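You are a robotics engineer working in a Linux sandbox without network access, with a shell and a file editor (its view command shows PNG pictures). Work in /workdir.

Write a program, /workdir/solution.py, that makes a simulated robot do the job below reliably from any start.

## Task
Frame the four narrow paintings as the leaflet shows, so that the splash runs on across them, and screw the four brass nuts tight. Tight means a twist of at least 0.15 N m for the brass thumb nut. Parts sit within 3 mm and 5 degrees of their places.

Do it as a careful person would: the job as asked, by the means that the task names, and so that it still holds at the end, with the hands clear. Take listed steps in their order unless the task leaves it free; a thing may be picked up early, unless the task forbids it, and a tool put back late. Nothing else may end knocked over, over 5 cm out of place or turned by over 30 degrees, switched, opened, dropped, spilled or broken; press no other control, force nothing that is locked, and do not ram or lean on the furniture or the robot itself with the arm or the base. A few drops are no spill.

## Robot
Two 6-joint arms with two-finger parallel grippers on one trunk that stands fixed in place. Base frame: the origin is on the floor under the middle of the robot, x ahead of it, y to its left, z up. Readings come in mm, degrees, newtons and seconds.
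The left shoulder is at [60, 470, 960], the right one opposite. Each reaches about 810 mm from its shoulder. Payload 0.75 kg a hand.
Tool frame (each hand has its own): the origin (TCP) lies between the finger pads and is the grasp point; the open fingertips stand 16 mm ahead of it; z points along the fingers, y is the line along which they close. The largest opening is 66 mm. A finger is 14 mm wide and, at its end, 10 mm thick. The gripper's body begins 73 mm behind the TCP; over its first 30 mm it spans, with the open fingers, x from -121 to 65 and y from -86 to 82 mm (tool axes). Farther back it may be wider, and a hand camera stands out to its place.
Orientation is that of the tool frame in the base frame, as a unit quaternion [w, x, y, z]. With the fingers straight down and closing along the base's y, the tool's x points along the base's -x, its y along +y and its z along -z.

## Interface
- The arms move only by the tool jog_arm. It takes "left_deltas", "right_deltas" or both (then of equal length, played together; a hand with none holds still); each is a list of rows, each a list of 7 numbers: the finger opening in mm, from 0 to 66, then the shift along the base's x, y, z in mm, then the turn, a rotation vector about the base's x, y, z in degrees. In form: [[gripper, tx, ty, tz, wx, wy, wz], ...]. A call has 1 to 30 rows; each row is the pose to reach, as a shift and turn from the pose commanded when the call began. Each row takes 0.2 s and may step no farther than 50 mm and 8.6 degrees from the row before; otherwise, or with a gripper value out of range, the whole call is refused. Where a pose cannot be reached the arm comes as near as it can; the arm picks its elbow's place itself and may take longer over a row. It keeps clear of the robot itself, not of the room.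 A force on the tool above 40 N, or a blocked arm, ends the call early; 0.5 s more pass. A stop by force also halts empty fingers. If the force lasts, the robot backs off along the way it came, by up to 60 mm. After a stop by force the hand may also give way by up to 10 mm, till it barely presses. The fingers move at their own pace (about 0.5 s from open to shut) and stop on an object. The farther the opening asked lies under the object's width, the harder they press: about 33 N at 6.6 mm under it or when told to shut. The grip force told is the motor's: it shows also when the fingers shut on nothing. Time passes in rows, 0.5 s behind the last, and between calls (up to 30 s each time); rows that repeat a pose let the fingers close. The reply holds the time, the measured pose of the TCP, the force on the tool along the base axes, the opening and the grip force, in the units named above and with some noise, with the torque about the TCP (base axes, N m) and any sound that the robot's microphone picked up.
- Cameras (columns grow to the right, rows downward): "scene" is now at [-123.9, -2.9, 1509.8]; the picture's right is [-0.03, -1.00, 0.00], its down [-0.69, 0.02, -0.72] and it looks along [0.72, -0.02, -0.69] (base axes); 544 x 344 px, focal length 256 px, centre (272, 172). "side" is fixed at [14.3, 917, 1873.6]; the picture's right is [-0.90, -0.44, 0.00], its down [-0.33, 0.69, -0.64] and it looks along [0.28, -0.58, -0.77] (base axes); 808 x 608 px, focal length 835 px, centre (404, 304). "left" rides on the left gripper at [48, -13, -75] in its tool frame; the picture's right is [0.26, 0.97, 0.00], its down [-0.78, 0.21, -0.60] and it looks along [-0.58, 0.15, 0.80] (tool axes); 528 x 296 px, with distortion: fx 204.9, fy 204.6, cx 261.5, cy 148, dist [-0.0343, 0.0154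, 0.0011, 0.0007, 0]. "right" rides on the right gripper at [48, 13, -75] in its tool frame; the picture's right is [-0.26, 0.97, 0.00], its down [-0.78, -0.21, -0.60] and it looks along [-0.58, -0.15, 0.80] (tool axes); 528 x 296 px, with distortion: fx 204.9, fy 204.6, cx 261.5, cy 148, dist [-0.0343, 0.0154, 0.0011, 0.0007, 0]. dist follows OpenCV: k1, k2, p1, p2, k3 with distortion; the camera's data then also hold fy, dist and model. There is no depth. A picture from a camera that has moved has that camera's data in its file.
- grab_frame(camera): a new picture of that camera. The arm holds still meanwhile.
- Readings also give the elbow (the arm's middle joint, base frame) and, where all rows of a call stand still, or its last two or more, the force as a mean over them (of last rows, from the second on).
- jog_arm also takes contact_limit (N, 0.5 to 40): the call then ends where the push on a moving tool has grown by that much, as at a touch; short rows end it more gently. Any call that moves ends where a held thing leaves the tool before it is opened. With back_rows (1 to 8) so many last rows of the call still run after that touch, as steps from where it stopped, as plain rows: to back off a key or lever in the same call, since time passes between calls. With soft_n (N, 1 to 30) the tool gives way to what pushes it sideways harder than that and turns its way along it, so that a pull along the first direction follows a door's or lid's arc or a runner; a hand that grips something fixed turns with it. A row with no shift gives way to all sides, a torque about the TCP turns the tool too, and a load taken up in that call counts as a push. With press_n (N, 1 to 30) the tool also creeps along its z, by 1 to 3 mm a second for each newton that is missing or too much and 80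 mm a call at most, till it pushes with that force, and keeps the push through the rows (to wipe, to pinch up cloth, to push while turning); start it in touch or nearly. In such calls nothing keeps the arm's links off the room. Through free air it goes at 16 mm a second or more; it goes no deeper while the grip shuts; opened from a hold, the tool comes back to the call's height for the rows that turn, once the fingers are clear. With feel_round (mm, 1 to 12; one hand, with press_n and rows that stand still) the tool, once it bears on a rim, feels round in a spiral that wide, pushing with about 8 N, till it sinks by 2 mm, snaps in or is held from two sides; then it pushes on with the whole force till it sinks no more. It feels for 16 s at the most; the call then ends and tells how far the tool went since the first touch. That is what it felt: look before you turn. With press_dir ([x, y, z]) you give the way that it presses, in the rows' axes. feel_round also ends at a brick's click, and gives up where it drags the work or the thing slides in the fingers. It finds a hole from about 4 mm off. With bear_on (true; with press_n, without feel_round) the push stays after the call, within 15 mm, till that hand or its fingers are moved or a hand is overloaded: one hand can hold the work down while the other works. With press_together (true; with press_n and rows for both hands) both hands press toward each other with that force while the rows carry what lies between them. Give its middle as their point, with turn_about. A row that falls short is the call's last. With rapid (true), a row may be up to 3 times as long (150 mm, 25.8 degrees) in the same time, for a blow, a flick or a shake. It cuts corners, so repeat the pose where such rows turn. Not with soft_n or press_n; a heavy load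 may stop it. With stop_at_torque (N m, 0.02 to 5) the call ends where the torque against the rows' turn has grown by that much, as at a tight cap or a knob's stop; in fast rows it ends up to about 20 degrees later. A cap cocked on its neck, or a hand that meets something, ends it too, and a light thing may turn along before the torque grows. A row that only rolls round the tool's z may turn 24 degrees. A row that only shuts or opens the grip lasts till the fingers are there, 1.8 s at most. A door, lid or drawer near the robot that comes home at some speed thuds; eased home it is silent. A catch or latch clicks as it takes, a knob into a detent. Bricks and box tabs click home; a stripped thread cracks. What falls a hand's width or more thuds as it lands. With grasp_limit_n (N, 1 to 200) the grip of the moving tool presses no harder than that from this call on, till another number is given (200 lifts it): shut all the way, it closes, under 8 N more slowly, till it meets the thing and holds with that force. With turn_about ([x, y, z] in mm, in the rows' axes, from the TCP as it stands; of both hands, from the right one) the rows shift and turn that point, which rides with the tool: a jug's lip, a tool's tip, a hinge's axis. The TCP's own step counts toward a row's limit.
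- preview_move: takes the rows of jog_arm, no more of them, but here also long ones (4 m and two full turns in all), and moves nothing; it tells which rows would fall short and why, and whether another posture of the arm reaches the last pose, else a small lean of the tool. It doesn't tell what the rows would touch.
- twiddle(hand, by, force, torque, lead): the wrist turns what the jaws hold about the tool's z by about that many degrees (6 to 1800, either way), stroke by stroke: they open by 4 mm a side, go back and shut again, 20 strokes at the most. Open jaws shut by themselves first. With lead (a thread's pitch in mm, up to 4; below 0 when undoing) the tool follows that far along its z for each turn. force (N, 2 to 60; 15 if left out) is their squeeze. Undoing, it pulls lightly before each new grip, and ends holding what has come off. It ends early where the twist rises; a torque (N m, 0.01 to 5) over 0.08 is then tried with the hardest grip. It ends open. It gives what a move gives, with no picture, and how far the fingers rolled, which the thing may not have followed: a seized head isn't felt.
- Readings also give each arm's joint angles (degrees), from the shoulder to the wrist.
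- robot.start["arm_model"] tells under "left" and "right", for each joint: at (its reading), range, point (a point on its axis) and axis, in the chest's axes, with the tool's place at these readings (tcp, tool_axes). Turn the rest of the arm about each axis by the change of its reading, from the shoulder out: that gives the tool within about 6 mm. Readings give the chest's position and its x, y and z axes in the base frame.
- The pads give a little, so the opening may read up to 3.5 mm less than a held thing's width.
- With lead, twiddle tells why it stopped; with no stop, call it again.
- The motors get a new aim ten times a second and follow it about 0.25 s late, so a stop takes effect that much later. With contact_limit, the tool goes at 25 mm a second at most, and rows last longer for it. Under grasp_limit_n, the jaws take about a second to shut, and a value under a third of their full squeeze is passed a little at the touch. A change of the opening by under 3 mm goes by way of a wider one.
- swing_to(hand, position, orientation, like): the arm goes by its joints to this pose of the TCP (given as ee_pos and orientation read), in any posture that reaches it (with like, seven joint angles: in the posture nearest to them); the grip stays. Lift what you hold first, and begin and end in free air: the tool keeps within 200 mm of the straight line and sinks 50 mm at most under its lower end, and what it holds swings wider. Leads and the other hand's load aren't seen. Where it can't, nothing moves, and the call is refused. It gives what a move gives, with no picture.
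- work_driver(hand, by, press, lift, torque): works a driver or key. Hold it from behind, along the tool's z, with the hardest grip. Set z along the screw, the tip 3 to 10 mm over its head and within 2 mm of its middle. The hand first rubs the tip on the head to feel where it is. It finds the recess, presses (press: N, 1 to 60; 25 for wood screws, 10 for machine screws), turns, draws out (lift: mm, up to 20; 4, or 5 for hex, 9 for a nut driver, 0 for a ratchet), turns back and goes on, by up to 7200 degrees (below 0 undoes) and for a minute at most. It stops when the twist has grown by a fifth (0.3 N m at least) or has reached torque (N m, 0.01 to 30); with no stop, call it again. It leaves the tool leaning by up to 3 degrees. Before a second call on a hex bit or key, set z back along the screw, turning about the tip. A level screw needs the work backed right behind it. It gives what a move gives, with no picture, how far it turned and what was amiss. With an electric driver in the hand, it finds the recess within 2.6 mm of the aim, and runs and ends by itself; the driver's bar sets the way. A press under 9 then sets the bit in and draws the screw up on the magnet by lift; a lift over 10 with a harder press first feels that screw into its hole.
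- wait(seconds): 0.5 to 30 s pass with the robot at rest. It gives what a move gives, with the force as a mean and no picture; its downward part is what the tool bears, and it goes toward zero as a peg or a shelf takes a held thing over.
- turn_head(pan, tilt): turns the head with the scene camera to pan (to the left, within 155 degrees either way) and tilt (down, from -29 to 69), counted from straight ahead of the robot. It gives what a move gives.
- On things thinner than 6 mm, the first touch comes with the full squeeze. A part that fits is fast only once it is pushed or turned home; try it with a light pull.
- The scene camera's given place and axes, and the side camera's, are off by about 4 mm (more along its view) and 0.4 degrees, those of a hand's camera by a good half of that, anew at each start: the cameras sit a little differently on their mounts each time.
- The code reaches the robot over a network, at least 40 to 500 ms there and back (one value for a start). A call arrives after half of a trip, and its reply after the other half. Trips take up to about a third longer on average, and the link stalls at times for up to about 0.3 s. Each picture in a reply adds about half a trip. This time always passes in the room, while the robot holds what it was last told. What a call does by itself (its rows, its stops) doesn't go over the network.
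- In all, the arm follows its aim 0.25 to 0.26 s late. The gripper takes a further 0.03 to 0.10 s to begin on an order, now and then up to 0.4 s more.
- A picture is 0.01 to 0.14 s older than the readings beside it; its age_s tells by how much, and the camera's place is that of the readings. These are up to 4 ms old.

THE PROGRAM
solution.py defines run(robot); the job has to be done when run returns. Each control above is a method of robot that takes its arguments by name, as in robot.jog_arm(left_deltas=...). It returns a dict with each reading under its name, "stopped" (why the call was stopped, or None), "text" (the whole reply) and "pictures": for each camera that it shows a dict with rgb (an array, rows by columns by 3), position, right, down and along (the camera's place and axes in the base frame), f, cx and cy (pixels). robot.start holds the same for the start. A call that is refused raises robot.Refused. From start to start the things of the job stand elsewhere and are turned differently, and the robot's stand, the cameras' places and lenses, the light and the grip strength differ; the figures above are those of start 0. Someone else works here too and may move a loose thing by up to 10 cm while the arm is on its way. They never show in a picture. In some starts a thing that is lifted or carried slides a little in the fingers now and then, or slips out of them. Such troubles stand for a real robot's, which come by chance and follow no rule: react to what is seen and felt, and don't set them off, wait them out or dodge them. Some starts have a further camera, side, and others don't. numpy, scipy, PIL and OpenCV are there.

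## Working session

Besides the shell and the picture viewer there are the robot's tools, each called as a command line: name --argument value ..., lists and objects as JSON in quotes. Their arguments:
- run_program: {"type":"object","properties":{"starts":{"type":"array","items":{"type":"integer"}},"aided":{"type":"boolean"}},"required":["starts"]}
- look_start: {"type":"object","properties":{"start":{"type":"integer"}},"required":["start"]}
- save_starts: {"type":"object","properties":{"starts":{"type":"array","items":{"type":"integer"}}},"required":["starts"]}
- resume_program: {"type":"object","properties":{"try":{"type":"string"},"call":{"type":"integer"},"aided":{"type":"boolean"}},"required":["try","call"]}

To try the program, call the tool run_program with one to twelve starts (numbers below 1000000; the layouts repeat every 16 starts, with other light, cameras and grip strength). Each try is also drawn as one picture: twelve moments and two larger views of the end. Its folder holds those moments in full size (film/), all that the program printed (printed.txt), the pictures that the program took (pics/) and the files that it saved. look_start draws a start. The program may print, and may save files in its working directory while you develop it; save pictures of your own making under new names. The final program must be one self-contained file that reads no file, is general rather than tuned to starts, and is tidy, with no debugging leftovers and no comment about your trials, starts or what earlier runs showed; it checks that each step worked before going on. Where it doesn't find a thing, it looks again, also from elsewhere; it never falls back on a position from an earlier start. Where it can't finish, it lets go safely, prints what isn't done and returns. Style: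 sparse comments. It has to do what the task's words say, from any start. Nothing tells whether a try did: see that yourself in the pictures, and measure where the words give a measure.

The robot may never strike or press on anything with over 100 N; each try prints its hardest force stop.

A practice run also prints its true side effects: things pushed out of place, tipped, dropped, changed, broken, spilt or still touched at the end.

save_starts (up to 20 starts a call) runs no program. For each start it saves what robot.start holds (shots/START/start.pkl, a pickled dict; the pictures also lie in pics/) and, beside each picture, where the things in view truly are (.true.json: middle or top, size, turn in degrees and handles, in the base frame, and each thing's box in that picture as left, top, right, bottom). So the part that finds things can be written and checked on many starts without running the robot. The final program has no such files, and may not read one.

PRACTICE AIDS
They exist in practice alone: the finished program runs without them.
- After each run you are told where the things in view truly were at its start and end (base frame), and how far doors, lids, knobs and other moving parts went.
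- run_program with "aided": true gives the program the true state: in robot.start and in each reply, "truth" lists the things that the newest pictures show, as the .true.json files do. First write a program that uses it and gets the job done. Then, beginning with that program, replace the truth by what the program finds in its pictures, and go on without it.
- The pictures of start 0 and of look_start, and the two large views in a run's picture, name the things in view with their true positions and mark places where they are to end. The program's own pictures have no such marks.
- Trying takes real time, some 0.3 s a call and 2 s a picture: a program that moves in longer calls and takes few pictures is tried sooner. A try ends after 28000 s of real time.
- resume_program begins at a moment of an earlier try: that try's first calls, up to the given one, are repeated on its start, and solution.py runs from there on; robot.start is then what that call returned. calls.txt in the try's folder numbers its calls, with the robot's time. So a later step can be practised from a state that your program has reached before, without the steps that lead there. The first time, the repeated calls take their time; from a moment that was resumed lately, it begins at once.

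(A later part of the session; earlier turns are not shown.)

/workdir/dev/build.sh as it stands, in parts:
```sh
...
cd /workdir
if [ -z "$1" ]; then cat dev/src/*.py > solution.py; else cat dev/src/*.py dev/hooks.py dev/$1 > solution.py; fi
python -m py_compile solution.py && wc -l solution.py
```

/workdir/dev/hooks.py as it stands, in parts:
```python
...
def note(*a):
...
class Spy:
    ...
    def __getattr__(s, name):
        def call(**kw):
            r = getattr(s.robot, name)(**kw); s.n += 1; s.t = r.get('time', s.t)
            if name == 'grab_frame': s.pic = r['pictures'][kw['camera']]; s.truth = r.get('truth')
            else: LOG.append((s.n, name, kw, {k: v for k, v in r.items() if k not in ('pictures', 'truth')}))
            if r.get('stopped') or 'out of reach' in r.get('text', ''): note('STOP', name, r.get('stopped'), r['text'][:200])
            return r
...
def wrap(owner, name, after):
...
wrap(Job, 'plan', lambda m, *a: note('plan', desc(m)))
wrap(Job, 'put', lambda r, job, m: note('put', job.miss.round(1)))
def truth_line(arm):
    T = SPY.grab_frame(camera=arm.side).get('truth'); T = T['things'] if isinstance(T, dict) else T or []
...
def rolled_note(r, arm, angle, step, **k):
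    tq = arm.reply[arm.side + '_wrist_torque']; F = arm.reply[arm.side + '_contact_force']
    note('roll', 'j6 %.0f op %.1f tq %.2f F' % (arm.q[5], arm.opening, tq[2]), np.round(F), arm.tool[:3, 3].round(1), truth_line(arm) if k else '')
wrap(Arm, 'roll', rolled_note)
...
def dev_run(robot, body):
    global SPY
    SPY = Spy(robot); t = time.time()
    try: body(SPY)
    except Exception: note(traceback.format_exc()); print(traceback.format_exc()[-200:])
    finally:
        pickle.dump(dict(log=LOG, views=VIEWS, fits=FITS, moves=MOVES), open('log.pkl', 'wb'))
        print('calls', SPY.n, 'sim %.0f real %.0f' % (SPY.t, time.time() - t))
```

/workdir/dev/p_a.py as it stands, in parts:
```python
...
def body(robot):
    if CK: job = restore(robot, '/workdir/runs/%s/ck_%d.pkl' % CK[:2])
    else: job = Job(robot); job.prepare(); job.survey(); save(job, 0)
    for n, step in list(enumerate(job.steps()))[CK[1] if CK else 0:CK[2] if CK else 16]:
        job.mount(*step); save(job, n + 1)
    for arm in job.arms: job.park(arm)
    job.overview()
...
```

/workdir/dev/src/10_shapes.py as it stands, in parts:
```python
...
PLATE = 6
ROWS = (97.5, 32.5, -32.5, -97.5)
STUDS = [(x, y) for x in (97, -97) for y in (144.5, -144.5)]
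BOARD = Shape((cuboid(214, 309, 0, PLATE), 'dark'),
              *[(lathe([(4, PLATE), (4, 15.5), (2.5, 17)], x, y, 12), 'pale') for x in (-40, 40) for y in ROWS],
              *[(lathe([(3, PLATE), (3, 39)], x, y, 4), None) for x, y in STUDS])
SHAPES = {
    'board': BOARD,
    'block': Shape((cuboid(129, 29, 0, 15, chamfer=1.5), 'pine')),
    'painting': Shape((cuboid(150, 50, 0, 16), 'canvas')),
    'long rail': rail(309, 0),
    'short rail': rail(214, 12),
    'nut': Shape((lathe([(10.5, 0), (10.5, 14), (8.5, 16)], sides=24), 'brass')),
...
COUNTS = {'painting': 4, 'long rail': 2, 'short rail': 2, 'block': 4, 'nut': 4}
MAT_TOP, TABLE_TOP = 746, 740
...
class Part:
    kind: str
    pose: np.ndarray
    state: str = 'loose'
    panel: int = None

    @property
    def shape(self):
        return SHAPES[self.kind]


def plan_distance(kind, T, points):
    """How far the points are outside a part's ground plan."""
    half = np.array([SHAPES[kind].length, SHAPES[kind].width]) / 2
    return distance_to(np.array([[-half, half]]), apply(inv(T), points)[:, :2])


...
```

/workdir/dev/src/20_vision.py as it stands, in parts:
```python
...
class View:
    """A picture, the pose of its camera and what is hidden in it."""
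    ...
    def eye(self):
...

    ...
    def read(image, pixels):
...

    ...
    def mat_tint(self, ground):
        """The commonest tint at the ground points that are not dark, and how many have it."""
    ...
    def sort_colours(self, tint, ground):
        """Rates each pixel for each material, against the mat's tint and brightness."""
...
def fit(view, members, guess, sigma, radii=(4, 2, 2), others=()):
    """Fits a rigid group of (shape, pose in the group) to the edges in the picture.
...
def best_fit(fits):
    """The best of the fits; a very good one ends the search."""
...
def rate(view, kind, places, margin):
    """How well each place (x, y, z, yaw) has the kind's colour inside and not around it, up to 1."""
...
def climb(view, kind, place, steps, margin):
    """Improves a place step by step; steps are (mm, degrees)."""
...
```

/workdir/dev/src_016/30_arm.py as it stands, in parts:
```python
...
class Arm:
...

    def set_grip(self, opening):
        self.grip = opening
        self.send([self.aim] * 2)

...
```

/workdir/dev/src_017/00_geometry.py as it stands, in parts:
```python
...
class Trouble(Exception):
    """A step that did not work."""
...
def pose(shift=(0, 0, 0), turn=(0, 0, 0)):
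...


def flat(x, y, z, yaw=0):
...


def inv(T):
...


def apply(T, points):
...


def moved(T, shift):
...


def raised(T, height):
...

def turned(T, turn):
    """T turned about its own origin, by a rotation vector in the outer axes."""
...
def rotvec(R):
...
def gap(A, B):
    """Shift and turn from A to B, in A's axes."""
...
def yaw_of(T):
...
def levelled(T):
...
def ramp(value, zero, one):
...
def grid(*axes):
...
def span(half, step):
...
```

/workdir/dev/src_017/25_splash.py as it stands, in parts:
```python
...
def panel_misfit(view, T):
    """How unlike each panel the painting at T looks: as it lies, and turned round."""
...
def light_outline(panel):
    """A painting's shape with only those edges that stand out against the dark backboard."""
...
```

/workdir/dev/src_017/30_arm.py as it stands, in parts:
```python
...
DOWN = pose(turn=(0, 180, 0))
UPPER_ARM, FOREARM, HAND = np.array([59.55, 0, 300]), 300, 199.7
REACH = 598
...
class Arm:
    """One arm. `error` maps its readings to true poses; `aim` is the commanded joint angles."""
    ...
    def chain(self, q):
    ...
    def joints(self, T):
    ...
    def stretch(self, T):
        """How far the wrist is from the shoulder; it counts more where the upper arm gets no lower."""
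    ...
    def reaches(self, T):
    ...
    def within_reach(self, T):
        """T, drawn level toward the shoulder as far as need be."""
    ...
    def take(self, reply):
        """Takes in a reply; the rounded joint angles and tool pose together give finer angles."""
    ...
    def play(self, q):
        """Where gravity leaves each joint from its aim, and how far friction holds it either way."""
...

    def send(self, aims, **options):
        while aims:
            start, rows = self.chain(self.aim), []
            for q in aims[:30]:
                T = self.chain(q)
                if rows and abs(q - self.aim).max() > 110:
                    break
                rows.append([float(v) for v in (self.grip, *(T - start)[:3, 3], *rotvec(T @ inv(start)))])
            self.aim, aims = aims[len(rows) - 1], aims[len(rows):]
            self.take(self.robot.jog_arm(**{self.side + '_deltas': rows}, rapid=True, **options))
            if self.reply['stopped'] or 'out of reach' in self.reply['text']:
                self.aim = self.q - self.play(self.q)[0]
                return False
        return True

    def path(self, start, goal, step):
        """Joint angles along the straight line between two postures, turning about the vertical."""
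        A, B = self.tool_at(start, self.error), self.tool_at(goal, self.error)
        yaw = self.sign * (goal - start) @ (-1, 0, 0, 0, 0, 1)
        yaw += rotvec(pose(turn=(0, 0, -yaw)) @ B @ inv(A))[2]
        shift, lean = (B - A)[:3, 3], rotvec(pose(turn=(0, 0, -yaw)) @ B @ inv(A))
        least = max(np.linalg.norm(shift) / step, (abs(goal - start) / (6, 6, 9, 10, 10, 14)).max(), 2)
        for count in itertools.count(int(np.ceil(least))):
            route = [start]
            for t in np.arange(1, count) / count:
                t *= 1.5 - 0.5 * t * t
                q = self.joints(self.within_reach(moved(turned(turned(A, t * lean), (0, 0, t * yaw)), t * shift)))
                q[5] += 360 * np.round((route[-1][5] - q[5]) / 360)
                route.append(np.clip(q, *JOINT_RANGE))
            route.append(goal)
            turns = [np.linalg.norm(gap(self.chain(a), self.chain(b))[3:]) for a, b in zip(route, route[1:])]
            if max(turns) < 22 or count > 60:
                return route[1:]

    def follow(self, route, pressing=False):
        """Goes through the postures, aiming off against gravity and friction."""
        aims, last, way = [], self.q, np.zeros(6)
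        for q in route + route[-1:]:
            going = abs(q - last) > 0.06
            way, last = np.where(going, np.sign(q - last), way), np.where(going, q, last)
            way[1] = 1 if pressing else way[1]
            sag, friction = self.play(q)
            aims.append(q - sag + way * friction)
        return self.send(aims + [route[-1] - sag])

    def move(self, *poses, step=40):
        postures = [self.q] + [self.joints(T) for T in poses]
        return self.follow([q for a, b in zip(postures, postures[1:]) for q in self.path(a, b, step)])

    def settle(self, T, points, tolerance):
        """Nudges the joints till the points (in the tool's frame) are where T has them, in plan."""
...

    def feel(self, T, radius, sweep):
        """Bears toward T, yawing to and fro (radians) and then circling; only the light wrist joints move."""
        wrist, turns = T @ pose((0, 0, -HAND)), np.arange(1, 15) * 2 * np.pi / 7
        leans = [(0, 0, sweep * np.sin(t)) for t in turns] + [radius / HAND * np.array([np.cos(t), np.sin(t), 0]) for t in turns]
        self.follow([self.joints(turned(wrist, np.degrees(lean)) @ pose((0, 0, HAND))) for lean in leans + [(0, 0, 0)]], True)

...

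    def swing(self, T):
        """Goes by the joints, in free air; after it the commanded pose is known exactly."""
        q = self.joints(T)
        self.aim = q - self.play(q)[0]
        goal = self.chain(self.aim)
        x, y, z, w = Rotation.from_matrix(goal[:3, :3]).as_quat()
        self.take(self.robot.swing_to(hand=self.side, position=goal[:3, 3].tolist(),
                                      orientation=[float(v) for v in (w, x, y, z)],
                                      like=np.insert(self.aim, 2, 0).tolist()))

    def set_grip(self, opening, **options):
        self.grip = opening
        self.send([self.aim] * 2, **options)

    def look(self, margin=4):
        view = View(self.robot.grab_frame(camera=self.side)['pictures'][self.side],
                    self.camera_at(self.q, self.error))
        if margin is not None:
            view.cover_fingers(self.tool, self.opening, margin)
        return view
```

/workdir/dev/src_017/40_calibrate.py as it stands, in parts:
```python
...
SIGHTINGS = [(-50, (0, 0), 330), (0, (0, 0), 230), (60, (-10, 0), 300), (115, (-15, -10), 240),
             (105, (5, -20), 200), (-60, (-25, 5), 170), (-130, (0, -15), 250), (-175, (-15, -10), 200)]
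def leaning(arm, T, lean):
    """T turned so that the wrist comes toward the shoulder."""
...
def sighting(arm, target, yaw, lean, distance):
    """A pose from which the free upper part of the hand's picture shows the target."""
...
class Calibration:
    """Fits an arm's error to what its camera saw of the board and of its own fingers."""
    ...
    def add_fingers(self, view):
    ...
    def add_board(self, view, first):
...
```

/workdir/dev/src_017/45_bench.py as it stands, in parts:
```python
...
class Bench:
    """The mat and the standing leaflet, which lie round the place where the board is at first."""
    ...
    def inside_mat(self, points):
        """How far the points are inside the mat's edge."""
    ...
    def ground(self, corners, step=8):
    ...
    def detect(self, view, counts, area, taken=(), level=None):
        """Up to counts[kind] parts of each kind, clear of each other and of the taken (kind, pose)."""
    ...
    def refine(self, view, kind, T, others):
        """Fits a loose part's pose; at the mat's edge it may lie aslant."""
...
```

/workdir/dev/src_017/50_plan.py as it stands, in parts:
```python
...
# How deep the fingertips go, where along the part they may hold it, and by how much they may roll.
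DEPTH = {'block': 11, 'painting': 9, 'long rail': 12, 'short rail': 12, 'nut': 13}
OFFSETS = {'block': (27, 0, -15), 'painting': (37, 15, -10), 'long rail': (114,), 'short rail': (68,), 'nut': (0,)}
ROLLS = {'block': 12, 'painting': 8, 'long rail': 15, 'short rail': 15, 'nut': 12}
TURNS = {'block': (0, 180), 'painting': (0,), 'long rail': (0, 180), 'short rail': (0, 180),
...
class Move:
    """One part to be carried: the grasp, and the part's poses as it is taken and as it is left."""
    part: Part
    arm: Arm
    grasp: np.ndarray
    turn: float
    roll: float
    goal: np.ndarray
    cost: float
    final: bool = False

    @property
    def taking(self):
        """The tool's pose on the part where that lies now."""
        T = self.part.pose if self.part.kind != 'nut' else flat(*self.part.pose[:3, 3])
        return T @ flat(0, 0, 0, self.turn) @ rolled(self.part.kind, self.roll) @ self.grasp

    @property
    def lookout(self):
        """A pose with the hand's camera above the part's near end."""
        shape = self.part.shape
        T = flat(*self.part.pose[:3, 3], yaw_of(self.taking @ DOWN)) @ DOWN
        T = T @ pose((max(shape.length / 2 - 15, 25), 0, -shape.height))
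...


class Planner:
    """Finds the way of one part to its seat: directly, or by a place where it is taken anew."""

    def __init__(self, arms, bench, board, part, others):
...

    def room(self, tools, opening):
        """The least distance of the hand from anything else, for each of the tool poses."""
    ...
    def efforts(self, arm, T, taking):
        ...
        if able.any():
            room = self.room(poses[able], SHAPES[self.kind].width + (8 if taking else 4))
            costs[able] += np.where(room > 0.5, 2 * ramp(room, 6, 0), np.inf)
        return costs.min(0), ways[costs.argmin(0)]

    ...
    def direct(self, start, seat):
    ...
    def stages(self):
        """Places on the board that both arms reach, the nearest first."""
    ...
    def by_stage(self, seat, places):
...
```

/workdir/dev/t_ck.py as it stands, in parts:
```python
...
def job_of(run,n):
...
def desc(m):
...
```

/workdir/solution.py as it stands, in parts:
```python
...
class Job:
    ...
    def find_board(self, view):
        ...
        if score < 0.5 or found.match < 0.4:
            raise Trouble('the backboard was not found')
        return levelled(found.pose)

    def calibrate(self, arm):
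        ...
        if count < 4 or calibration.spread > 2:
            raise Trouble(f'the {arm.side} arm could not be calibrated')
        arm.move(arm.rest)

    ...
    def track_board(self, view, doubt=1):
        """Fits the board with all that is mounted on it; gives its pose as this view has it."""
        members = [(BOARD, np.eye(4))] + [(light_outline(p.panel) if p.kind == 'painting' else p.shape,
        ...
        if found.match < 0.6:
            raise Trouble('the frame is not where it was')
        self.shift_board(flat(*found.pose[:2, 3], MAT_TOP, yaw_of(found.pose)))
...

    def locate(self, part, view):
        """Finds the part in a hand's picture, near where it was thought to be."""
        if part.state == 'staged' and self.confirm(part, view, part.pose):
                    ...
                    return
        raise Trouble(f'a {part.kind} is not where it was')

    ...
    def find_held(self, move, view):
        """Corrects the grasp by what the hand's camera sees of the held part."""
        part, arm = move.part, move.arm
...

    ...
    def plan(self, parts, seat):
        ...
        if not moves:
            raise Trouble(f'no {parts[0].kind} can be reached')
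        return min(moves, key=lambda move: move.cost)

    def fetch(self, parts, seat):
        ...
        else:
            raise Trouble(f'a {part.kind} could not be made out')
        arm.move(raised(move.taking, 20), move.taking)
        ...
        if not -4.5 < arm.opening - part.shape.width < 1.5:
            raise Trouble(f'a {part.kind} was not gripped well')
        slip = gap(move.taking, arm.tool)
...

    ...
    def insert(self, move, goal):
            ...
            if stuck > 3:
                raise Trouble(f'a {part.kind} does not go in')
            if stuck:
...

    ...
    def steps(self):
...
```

```bash
cd /workdir && cat > dev/ed.py <<'E'
def edit(file,*pairs):
    file='/workdir/dev/'+file; s=open(file).read()
    for a,b in pairs:
        assert a in s,(file,a)
        s=s.replace(a,b)
    open(file,'w').write(s)
def between(file,a,b,new):
    file='/workdir/dev/'+file; s=open(file).read(); i=s.index(a); j=s.index(b,i) if b else len(s)
    open(file,'w').write(s[:i]+new+s[j:])
E
python - <<'P'
exec(open('dev/ed.py').read())
edit('src/10_shapes.py',("""        return SHAPES[self.kind]

""","""        return SHAPES[self.kind]

    @property
    def on_board(self):
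        \"\"\"The shape with the edges that show against the backboard.\"\"\"
        return light_outline(self.panel) if self.kind == 'painting' else self.shape

"""))
between('src/30_arm.py',"    def send(","    def path(",'''    def jog(self, rows, **options):
        """Plays the rows; tells whether they ran to their end."""
        self.take(self.robot.jog_arm(**{self.side + '_deltas': np.array(rows, float).tolist()}, **options))
        stopped = self.reply['stopped']
        if stopped or 'out of reach' in self.reply['text']:
            self.aim = self.q - self.play(self.q)[0]
        if stopped and 'torque grew' not in stopped:
            raise Trouble(f'the {self.side} arm {stopped}')
        return not stopped

    def send(self, aims):
        while aims:
            start, rows = self.chain(self.aim), []
            for q in aims[:30]:
                T = self.chain(q)
                if rows and abs(q - self.aim).max() > 110:
                    break
                rows.append((self.grip, *(T - start)[:3, 3], *rotvec(T @ inv(start))))
            self.aim, aims = aims[len(rows) - 1], aims[len(rows):]
            self.jog(rows, rapid=True)

    def roll(self, angle, step, openings=None, **options):
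        """Turns the last joint alone; openings are those for the way and for its end."""
        turn, axis = self.sign * (self.aim[5] - angle), self.chain(self.aim)[:3, 2]
        turns = np.linspace(0, turn, int(np.ceil(abs(turn) / step)) + 1)
        way, self.grip = openings or (self.grip, self.grip)
        self.aim = np.r_[self.aim[:5], angle]
        return self.jog([(way, 0, 0, 0, *a * axis) for a in (*turns, turn)] + [(self.grip, 0, 0, 0, *turn * axis)], **options)

''')
between('src/30_arm.py',"    def feel(","    def swing(",'''    def feel(self, start, end, radius, sweep):
        """Sinks slowly from start to end while the light wrist joints alone circle and yaw."""
        way, route = gap(start, end), []
        for t in np.arange(1, 29) / 28:
            wrist = start @ pose(t * way[:3], t * way[3:]) @ pose((0, 0, -HAND))
            size, phase = (0.5 + t) * (t < 1), 8 * np.pi * t
            lean = np.r_[np.degrees(radius / HAND) * np.array([np.cos(phase), np.sin(phase)]), sweep * np.sin(0.75 * phase)]
            route.append(self.joints(turned(wrist, size * lean) @ pose((0, 0, HAND))))
        self.follow(route, pressing=True)

''')
edit('src/30_arm.py',("        return self.send(aims + [route[-1] - sag])","        self.send(aims + [route[-1] - sag])"),
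("        return self.follow([q for a, b","        self.follow([q for a, b"),
('''    def set_grip(self, opening, **options):
        self.grip = opening
        self.send([self.aim] * 2, **options)''','''    def set_grip(self, opening):
        self.grip = opening
        self.send([self.aim] * 2)'''))
edit('src/50_plan.py',("'painting': 9,","'painting': 12,"),("'painting': 8,","'painting': 10,"),
("SHAPES[self.kind].width + (8 if taking else 4))","SHAPES[self.kind].width + 4)"),
("2 * ramp(room, 6, 0), np.inf)","2 * ramp(room, 8 if taking else 6, 0), np.inf)"))
between('src/50_plan.py',"\n    @property\n    def lookout","\n\nclass Planner",'''

def lookout(arm, part, tool):
    """A pose, turned like the tool's, with the hand's camera above the part's near end."""
    T = flat(*part.pose[:3, 3], yaw_of(tool @ DOWN)) @ DOWN
    T = T @ pose((max(part.shape.length / 2 - 15, 25), 0, -part.shape.height))
    leans = (leaning(arm, T, lean) @ pose((0, 0, -105)) for lean in range(0, 31, 5))
    return arm.within_reach(min(leans, key=lambda T: max(arm.stretch(T), REACH - 5)))
''')
P
cat > dev/src/60_job.py <<'E'
# ---------------------------------------------------------------- the job

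PAINTING_SEAT, RAIL_TOP = 9, PLATE + 24
STEPS = ([('block', flat(0, y, PLATE), None) for y in ROWS]
         + [('painting', flat(0, ROWS[k], PAINTING_SEAT), k) for k in (3, 2, 1, 0)]
         + [('long rail', flat(x, 0, PLATE, 90), None) for x in (-97, 97)]
         + [('short rail', flat(0, y, PLATE), None) for y in (144.5, -144.5)]
         + [('nut', flat(x, y, RAIL_TOP), None) for x, y in STUDS])
NUT_ON_STUD = 5
NUT_GRASP = flat(0, 0, NUT_ON_STUD + 15.7) @ DOWN


@dataclass
class Joint:
    """How a part goes onto its pegs, block or studs."""
    entry: float  # how far above its seat it first meets them
    reach: float  # from its middle to where it meets them
    lead: float  # how much lower the near end goes in
    home: float  # how far above its seat it may be let go
    slack: float  # and how much more where it sticks

    @property
    def ends(self):
        return np.array([(-self.reach, 0, 0), (self.reach, 0, 0)])


JOINTS = {'block': Joint(11, 40, 0, 2.5, 1.5), 'painting': Joint(12, 65, 0, 3, 1.5),
          'long rail': Joint(33, 144.5, 11, 3, 5), 'short rail': Joint(21, 97, 11, 3, 5),
          'nut': Joint(9, 1, 0, NUT_ON_STUD + 0.5, 2)}


class Job:
    def __init__(self, robot):
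        self.robot = robot
        self.arms = [Arm(robot, side) for side in ('left', 'right')]
        self.board = None
        self.bench = Bench(flat(450, 0, 0))
        self.parts = []
        self.tints = {}
        self.move = None

    # ------------------------------------------------------------ looking

    def sorted_colours(self, view, camera):
        seen = view.mat_tint(self.bench.ground(self.bench.mat))
        self.tints[camera] = max(self.tints.get(camera, (1, (0.14, 0.17))), seen, key=lambda t: t[0])
        view.sort_colours(self.tints[camera][1], self.bench.ground(self.bench.area))
        return view

    def look(self, arm, margin=4):
        return self.sorted_colours(arm.look(margin), arm.side)

    def overview(self):
        return self.sorted_colours(View(self.robot.grab_frame(camera='scene')['pictures']['scene']), 'scene')

    def find_board(self, view):
        places = grid(np.arange(300, 620, 15), span(300, 15), [MAT_TOP], np.arange(-90, 90, 10))
        best = places[rate(view, 'board', places, 18).argmax()]
        place, score = climb(view, 'board', best, [(6, 4), (3, 2), (1.5, 1)], 7)
        found = fit(view, [(BOARD, np.eye(4))], flat(*place), [5, 5, 0.1, 0.01, 0.01, 2], (2, 2))
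        if score < 0.5 or found.match < 0.4:
            raise Trouble('the backboard was not found')
        return levelled(found.pose)

    def calibrate(self, arm):
        calibration, count = Calibration(arm, self.board), 0
        arm.move(flat(400, 430 * arm.sign, 900, -60 * arm.sign) @ DOWN)
        calibration.add_fingers(self.look(arm, margin=None))
        for yaw, lean, distance in SIGHTINGS:
            target = apply(self.board, (0, 40 * arm.sign, 0))
            T = sighting(arm, target, yaw * arm.sign, (lean[0] * arm.sign, lean[1]), distance)
            if arm.reaches(T):
                arm.move(T)
                count += calibration.add_board(self.look(arm), first=not count)
        if count < 4 or calibration.spread > 2:
            raise Trouble(f'the {arm.side} arm could not be calibrated')
        arm.move(arm.rest)

    def prepare(self):
        for arm in self.arms:
            arm.swing(arm.rest)
        self.robot.turn_head(pan=0, tilt=50)
        self.board = self.find_board(self.overview())
        self.bench = Bench(self.board)
        for arm in self.arms:
            self.calibrate(arm)

    def survey(self):
        """Finds all parts that are not known to lie on the frame."""
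        for arm in self.arms:
            self.park(arm)
        view = self.overview()
        self.parts = [part for part in self.parts if part.state not in ('loose', 'lost')]
        counts = {kind: count - sum(part.kind == kind for part in self.parts) for kind, count in COUNTS.items()}
        new = [Part(kind, T) for kind, T in self.bench.detect(view, counts, self.bench.area, [('board', self.board)])]
        paintings = [part for part in new if part.kind == 'painting']
        misfits = [panel_misfit(view, part.pose) for part in paintings]
        panels = set(range(4)) - {part.panel for part in self.parts}
        order = min(itertools.permutations(panels, len(paintings)),
                    key=lambda order: sum(misfit[k].min() for misfit, k in zip(misfits, order)))
        for part, misfit, panel in zip(paintings, misfits, order):
            part.panel, part.pose = panel, part.pose @ flat(0, 0, 0, 180 * misfit[panel].argmin())
        self.parts += new

    def others(self, part):
        return [other for other in self.parts if other is not part]

    def solids(self, part):
        return [(BOARD, self.board)] + [(other.shape, other.pose) for other in self.others(part)]

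    def shift_board(self, T):
        for part in self.parts:
            if part.state in ('staged', 'mounted'):
                part.pose = T @ inv(self.board) @ part.pose
        self.board = T

    def fit_frame(self, view, guess, doubt):
        members = [(BOARD, np.eye(4))] + [(p.on_board, inv(self.board) @ p.pose) for p in self.parts if p.state == 'mounted']
        hiding = [(p.shape, p.pose) for p in self.parts if p.state != 'mounted']
        return fit(view, members, guess, [doubt, doubt, 1, 0.25, 0.25, 0.3 * doubt], (6, 4, 2, 2), hiding)

    def track_board(self, view, least=0.7):
        """Fits the board with all that is mounted on it; gives its pose as this view has it."""
        offsets = sorted(grid(span(6, 6), span(6, 6), span(2, 2)), key=np.linalg.norm)
        found = best_fit(self.fit_frame(view, self.board @ flat(x, y, 0, yaw), 2) for x, y, yaw in offsets)
        if found.match < least:
            raise Trouble('the frame is not where it was')
        self.shift_board(flat(*found.pose[:2, 3], MAT_TOP, yaw_of(found.pose)))
        return found.pose

    def locate(self, part, view):
        """Finds the part in a hand's picture, near where it was thought to be."""
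        if part.state == 'staged' and self.confirm(part, view, part.pose):
            return
        taken = [(other.kind, other.pose) for other in self.others(part) if other.state == part.state]
        for radius in (25, 120):
            area = part.pose[:2, 3] + [[-radius], [radius]]
            level = part.pose[2, 3] if part.state == 'staged' else None
            for _, T in self.bench.detect(view, {part.kind: 1}, area, taken, level):
                if self.confirm(part, view, T @ flat(0, 0, 0, 180 * (T[:3, 0] @ part.pose[:3, 0] < 0))):
                    return
        part.state = 'lost'
        raise Trouble(f'a {part.kind} is not where it was')

    def confirm(self, part, view, guess):
        found = best_fit(self.bench.refine(view, part.kind, guess @ pose((x, y, 0)), self.solids(part))
                         for x, y in ((0, 0), (-6, 0), (6, 0), (0, -4), (0, 4)))
        good = found.match > 0.7 and found.ends > 0.5 and found.seen > 30
        if good:
            part.pose = found.pose
        return good

    def find_held(self, move, view):
        """Corrects the grasp by what the hand's camera sees of the held part."""
        part, arm = move.part, move.arm
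        pinch = pose(apply(move.grasp, (3.6, 0, 10)))
        guess, sigma = arm.tool @ inv(move.grasp) @ pinch, [3, 0.3, 2, 1, 3, 0.5]
        slides = [(0, 0, 0), (-5, 0, 0), (5, 0, 0), (0, -5, 0), (0, 0, 4), (0, 0, -4), (-10, 0, 0), (10, 0, 0)]
        found = best_fit(fit(view, [(part.shape, inv(pinch))], guess @ pose((x, 0, z), (0, pitch, 0)), sigma, (10, 6, 4, 2, 2))
                         for x, z, pitch in slides)
        if found.match > 0.6:
            move.grasp = pinch @ inv(found.pose) @ arm.tool
        part.pose = arm.tool @ inv(move.grasp)

    def check_seat(self, arm, part, seat, lift=0):
        """Looks whether the part lies at its seat, or so much above it."""
        self.travel(arm, lookout(arm, part, arm.tool))
        view, ends = self.look(arm), JOINTS[part.kind].ends
        goal = raised(self.track_board(view) @ seat, lift)
        sigma = [1, 1, 4, 1, 1, 0.01] if part.kind == 'nut' else [2, 2, 4, 1, 3, 1]
        found = best_fit(fit(view, [(part.on_board, np.eye(4))], goal @ pose((0, 0, z), (0, pitch, 0)), sigma, (6, 4, 2, 2),
                             self.solids(part)) for z, pitch in ((0, 0), (6, 3), (6, -3), (12, 0), (16, 6), (16, -6)))
        part.pose = found.pose
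        note('put', gap(goal, found.pose).round(1), 'm%.2f' % found.match)
        return found.match > 0.6 and (abs(apply(inv(goal) @ found.pose, ends) - ends) < (3, 3, 4.5)).all()

    # ------------------------------------------------------------ moving

    def travel(self, arm, goal):
        """Up, across above everything, and down to the goal."""
        for other in self.arms:
            if other is not arm and goal is not arm.rest:
                self.park(other)
        top = max([self.board[2, 3] + BOARD.height]
                  + [part.pose[2, 3] + part.shape.height for part in self.parts if part.state != 'held'])
        height = top + 14 + (self.move.grasp[2, 3] if self.move else 25)
        ends = [raised(T, max(0, height - T[2, 3])) for T in (arm.tool, goal)]
        limit = self.bench.origin[0, 3] + 170
        across = np.linalg.norm((ends[0] - ends[1])[:2, 3]) > 60
        inside = [moved(T, (limit - T[0, 3], 0, 0)) for T in ends if across and T[0, 3] > limit + 30]
        stops = [arm.within_reach(T) for T in (ends[0], *inside, ends[1])] + [goal]
        stops = [B for A, B in zip([arm.tool] + stops, stops) if not np.allclose(A, B, atol=1e-3)]
        if stops:
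            arm.move(*stops)

    def park(self, arm):
        if np.linalg.norm((arm.tool - arm.rest)[:3, 3]) > 30:
            self.travel(arm, arm.rest)

    def planner(self, part):
        return Planner(self.arms, self.bench, self.board, part, self.others(part))

    def plan(self, parts, seat):
        seat = self.board @ seat
        moves = [move for part in parts if not self.aslant(part) and (move := self.planner(part).direct(part.pose, seat))]
        if not moves or min(move.cost for move in moves) > 9:
            planners = map(self.planner, parts)
            moves += itertools.islice(filter(None, (p.by_stage(seat, p.stages()) for p in planners)), 1)
        if not moves:
            raise Trouble(f'no {parts[0].kind} can be reached')
        return min(moves, key=lambda move: move.cost)

    def aslant(self, part):
        """A nut on the mat's edge has to be set down and taken anew."""
        return part.kind == 'nut' and part.state == 'loose' and -11 < self.bench.inside_mat([part.pose[:3, 3]])[0] < 4

    def fetch(self, parts, seat):
        """Picks up one of the parts."""
        move = self.plan(parts, seat)
        part = move.part
        for _ in range(3):
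            move.arm.grip = 66
            self.travel(move.arm, lookout(move.arm, part, move.taking))
            self.locate(part, self.look(move.arm))
            move = self.plan([part], seat)
            arm, planner = move.arm, self.planner(part)
            openings = [min(66, part.shape.width + extra) for extra in (18, 13, 8, 5)]
            arm.grip = max(openings, key=lambda opening: min(planner.room(move.taking[None], opening)[0], 2.5))
            self.travel(arm, raised(move.taking, 32))
            if self.confirm(part, self.look(arm), part.pose):
                break
        else:
            raise Trouble(f'a {part.kind} could not be made out')
        arm.move(raised(move.taking, 20), move.taking)
        arm.set_grip(0)
        if not -4.5 < arm.opening - part.shape.width < 1.5:
            raise Trouble(f'a {part.kind} was not gripped well')
        slip = gap(move.taking, arm.tool)
        move.grasp = move.grasp @ pose(slip[:3] * (1, 0, 1), slip[3:] * (0, 1, 0))
        move.origin = (part.state, arm.tool @ inv(move.grasp))
        part.state, self.move = 'held', move

    def release(self, arm):
        self.move = None
        arm.set_grip(min(66, max(arm.grip, arm.opening + 5)))
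        arm.move(arm.within_reach(raised(arm.tool, 21)))
        arm.grip = 66

    def put(self, move):
        """Sets the held part on its seat or stage and lets go; tells whether it lies there."""
        arm, part = move.arm, move.part
        seat = inv(self.board) @ move.goal
        self.travel(arm, raised(move.goal, JOINTS[part.kind].entry * move.final + 30) @ move.grasp)
        view = self.look(arm)
        self.find_held(move, view)
        board = self.track_board(view)
        if move.final:
            self.insert(move, board, seat)
        else:
            arm.move(raised(board @ seat, 4) @ move.grasp)
            arm.move(raised(board @ seat, -2) @ move.grasp, step=8)
        part.pose, part.state = self.board @ seat, 'staged'
        self.release(arm)
        return move.final and self.check_seat(arm, part, seat, NUT_ON_STUD * (part.kind == 'nut'))

    def insert(self, move, board, seat):
        """Lowers the held part step by step, near end first; where it sticks, the wrist feels about."""
        arm, part, joint = move.arm, move.part, JOINTS[move.part.kind]

        def at(heights, aside=(0, 0)):
            pitch = np.degrees((heights[0] - heights[1]) / (2 * joint.reach))
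            return board @ seat @ pose((*aside, np.mean(heights)), (0, pitch, 0)) @ move.grasp

        def watch():
            nonlocal board
            view = self.look(arm)
            self.find_held(move, view)
            found = self.fit_frame(view, board, 1)
            board = found.pose if found.match > 0.86 else board
            self.shift_board(flat(*board[:2, 3], MAT_TOP, yaw_of(board)))
            E = apply(inv(board @ seat) @ part.pose, joint.ends) - joint.ends
            note('>', ' '.join('%.1f' % v for v in (*E[0], *E[1, 1:])), 'm%.2f' % found.match)
            return apply(inv(board @ seat) @ part.pose, joint.ends)[:, 2]

        tilt = np.array([0, joint.lead])
        arm.move(at(joint.entry + 4 + tilt))
        watch()
        heights, stuck = joint.entry + 3 + tilt, 0
        arm.settle(at(heights), apply(inv(move.grasp), joint.ends[:1]), 0.7)
        for _ in range(20):
            seeking = heights[0] > joint.entry - 3.5
            if stuck:
                high = (heights > heights.max() - 3) | seeking
                start = min(heights[0], joint.entry + 1) + 2.5 + tilt if seeking else heights + 2.5 * high
                goal, aside = np.minimum(start - 7.5 * high, heights), np.array(ASIDE[stuck - 1]) * seeking
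                on_stud = not seeking and heights[1] > joint.entry - 3.5
                arm.move(at(start, aside))
                arm.feel(at(start, aside), at(goal, aside), 0.5 if on_stud and joint.lead else 2,
                         0 if seeking and joint.lead else min(1, 45 * (1 + stuck * on_stud) / joint.reach))
            else:
                goal = heights[0] - 10 + tilt if seeking else np.minimum(heights, max(heights.max() - 11, -2))
                goal = np.maximum(goal, joint.home - 5)
                arm.move(at(goal), step=4)
            note('w' if stuck else 'd')
            heights = watch()
            if heights.max() < joint.home + joint.slack * min(stuck, 1):
                return
            lag = heights - goal
            stuck = stuck + 1 if (lag[0] if seeking else lag.max()) > 3 + (not stuck) else 0
            if stuck > len(ASIDE):
                break
        raise Trouble(f'a {part.kind} does not go in')

    # ------------------------------------------------------------ the nuts

    def plumb(self, seat):
        """The arm for turning the nut at this seat, and how far it is from reaching it."""
        lack = lambda arm: arm.stretch(self.board @ seat @ NUT_GRASP) - (REACH - 5)
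        arm = min(self.arms, key=lack)
        return arm, lack(arm)

    def bring_in_reach(self, seat):
        """Pushes the frame round from the other side till the seat is in reach from straight above."""
        side = -np.sign(seat[1, 3])
        arm = self.arms[int(side < 0)]
        at = lambda out: self.board @ flat(80, side * (162 + out), 28, -90 * side) @ DOWN
        for push in range(8):
            lack = self.plumb(seat)[1]
            if lack < 0:
                break
            if not push:
                arm.grip = 4
                self.travel(arm, raised(at(12), 45))
                self.track_board(self.look(arm))
                arm.move(at(12))
            depth = min(lack + 3, 9)
            arm.move(at(-depth), step=4)
            self.shift_board(self.board @ flat(0, -0.65 * depth * side, 0, -0.25 * depth * side))
            self.track_board(self.look(arm))
        if push:
            arm.move(at(8), raised(at(8), 40))
        if lack >= 0:
            raise Trouble('a stud is out of reach')

    def screw(self, nut, seat):
        """Turns the nut down in long strokes, till a slow turn meets the twist that is asked for."""
        self.bring_in_reach(seat)
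        arm = self.plumb(seat)[0]
        back = STROKE / 2 * arm.sign
        grasp = NUT_GRASP @ flat(0, 0, 0, arm.sign * (arm.joints(self.board @ seat @ NUT_GRASP)[5] - back))
        arm.grip = 40
        self.travel(arm, raised(self.board @ seat, 45) @ grasp)
        tool = self.track_board(self.look(arm)) @ seat @ grasp
        arm.move(raised(tool, 20), tool)
        arm.settle(tool, np.zeros((1, 3)), 0.7)
        twists, resists, tight = [0.17, 0.19, 0.22], False, False
        for _ in range(16):
            arm.roll(back, 23, openings=(29, 0))
            if abs(arm.opening - 20) > 2.5:
                raise Trouble('a nut was not gripped well')
            if resists:
                tight, resists = not arm.roll(back - 40 * arm.sign, 2, stop_at_torque=twists[-1]), False
                twists = twists[:-1] or twists
            else:
                resists = not arm.roll(-back, 20, stop_at_torque=0.1)
            if tight:
                break
        self.release(arm)
        arm.move(arm.within_reach(raised(arm.tool, 30)))
        arm.swing(arm.tool)
        if not (tight and self.check_seat(arm, nut, seat)):
            raise Trouble('a nut did not get tight')

    # ------------------------------------------------------------ step by step

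    def mount(self, kind, seat, panel):
        if kind == 'nut':
            self.bring_in_reach(seat)
        for _ in range(4):
            parts = [part for part in self.parts if (part.kind, part.panel) == (kind, panel) and part.state != 'mounted']
            if not parts:
                raise Trouble(f'a {kind} was not found')
            self.fetch([part for part in parts if part.state == 'staged'] or parts, seat)
            move = self.move
            if self.put(move):
                move.part.pose, move.part.state = self.board @ seat, 'mounted'
                if kind == 'nut':
                    self.screw(move.part, seat)
                return
        raise Trouble(f'a {kind} does not stay in its place')

    def let_go(self):
        """Lays a held part back where it was taken, and takes the hands away."""
        move = self.move
        if move and move.arm.opening > move.part.shape.width - 5:
            state, T = move.origin
            self.travel(move.arm, raised(T, 5) @ move.grasp)
            move.arm.move(raised(T, -2) @ move.grasp, step=8)
            move.part.pose, move.part.state = T, state
        elif move:
            move.part.state = 'lost'
        for arm in self.arms:
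            if np.linalg.norm((arm.tool - arm.rest)[:3, 3]) > 30:
                self.release(arm)
                self.park(arm)
                arm.swing(arm.rest)

    def do(self, step):
        for attempts_left in (3, 2, 1, 0):
            try:
                return self.mount(*step)
            except (Trouble, self.robot.Refused) as trouble:
                note('TROUBLE', trouble)
                self.let_go()
                if not attempts_left:
                    raise
                self.survey()
E
python - <<'P'
exec(open('/workdir/dev/ed.py').read())
edit('src/60_job.py',("NUT_ON_STUD = 5\n","NUT_ON_STUD, STROKE = 5, 326\nASIDE = [(0, 0), (0, 0), (2, 0), (-2, 0), (0, 2), (0, -2)]\n"))
edit('src/50_plan.py',("    final: bool = False\n","    final: bool = False\n    origin: tuple = None\n"))
edit('hooks.py',("wrap(Job, 'put', lambda r, job, m: note('put', job.miss.round(1)))\n",""),
("truth_line(arm) if k else '')","truth_line(arm) if 'stop_at_torque' in k and not r else '')"),
("    note('roll', 'j6","    if 'stop_at_torque' in k: note('roll', k['stop_at_torque'], 'free' if r else 'STOPPED', 'j6"),
("if r.get('stopped') or 'out of reach' in r.get('text', ''): note('STOP', name, r.get('stopped'), r['text'][:200])","if r.get('stopped') and 'torque grew' not in r['stopped'] or 'out of reach' in r.get('text', ''): note('STOP', name, r.get('stopped') or r['text'][:150].replace('\\n', ' '))"),
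("    except Exception: note(traceback.format_exc()); print(traceback.format_exc()[-200:])","    except Exception: note(traceback.format_exc()); print(traceback.format_exc()[-80:])"))
edit('p_a.py',("job.steps()","STEPS"),("job.mount(*step)","job.do(step)"))
P
cat > dev/s.sh <<'E'
#!/bin/bash
# s.sh run [width] : one line per move
/workdir/dev/n.sh $1 " fit \|spread\|CHECK\|cal \|free j6" | awk '/ plan /{if(p==0){printf "\n%s", substr($0,1,52)}; p=1; next}{p=0; $1="";$2=""; printf " |%s", $0}' | sed 's/  */ /g; s/plan //; s/-0\.\( \|\]\)/0\1/g; s/\.\( \|\]\)/\1/g; s/| \([dw]\) | >/|\1/g; s/| >/|/g; s/ m\(0\.9[0-9]\|1\.00\)//g; s/-0\.0/0/g; s/\.0\b//g' | cut -c1-${2:-330}; echo
E
dev/ck.sh p_a.py; python -c "
import pyflakes" 2>&1 | tail -1; python - <<'P'
exec(open('/workdir/dev/t_ck.py').read())
job=job_of('017_start15',7); job.move=None; p=[p for p in job.parts if p.kind=='painting' and p.state=='loose']
print(desc(job.plan(p,STEPS[7][1])))
job=job_of('017_start0',12)
for side in (1,-1):
    T=job.board@flat(80,side*162,28,-90*side)@DOWN; arm=job.arms[int(side<0)]; print(T[:3,0],arm.joints(T),arm.reaches(T))
P
```

```text
ModuleNotFoundError: No module named 'pyflakes'
L p20 o37 r-10 c8
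[-0.  1. -0.] [ 28.83  43.43  79.18   5.9   59.19 -58.82] True
[ 0. -1. -0.] [ 41.12  52.98  60.47  -2.48  64.29 -53.53] True
```

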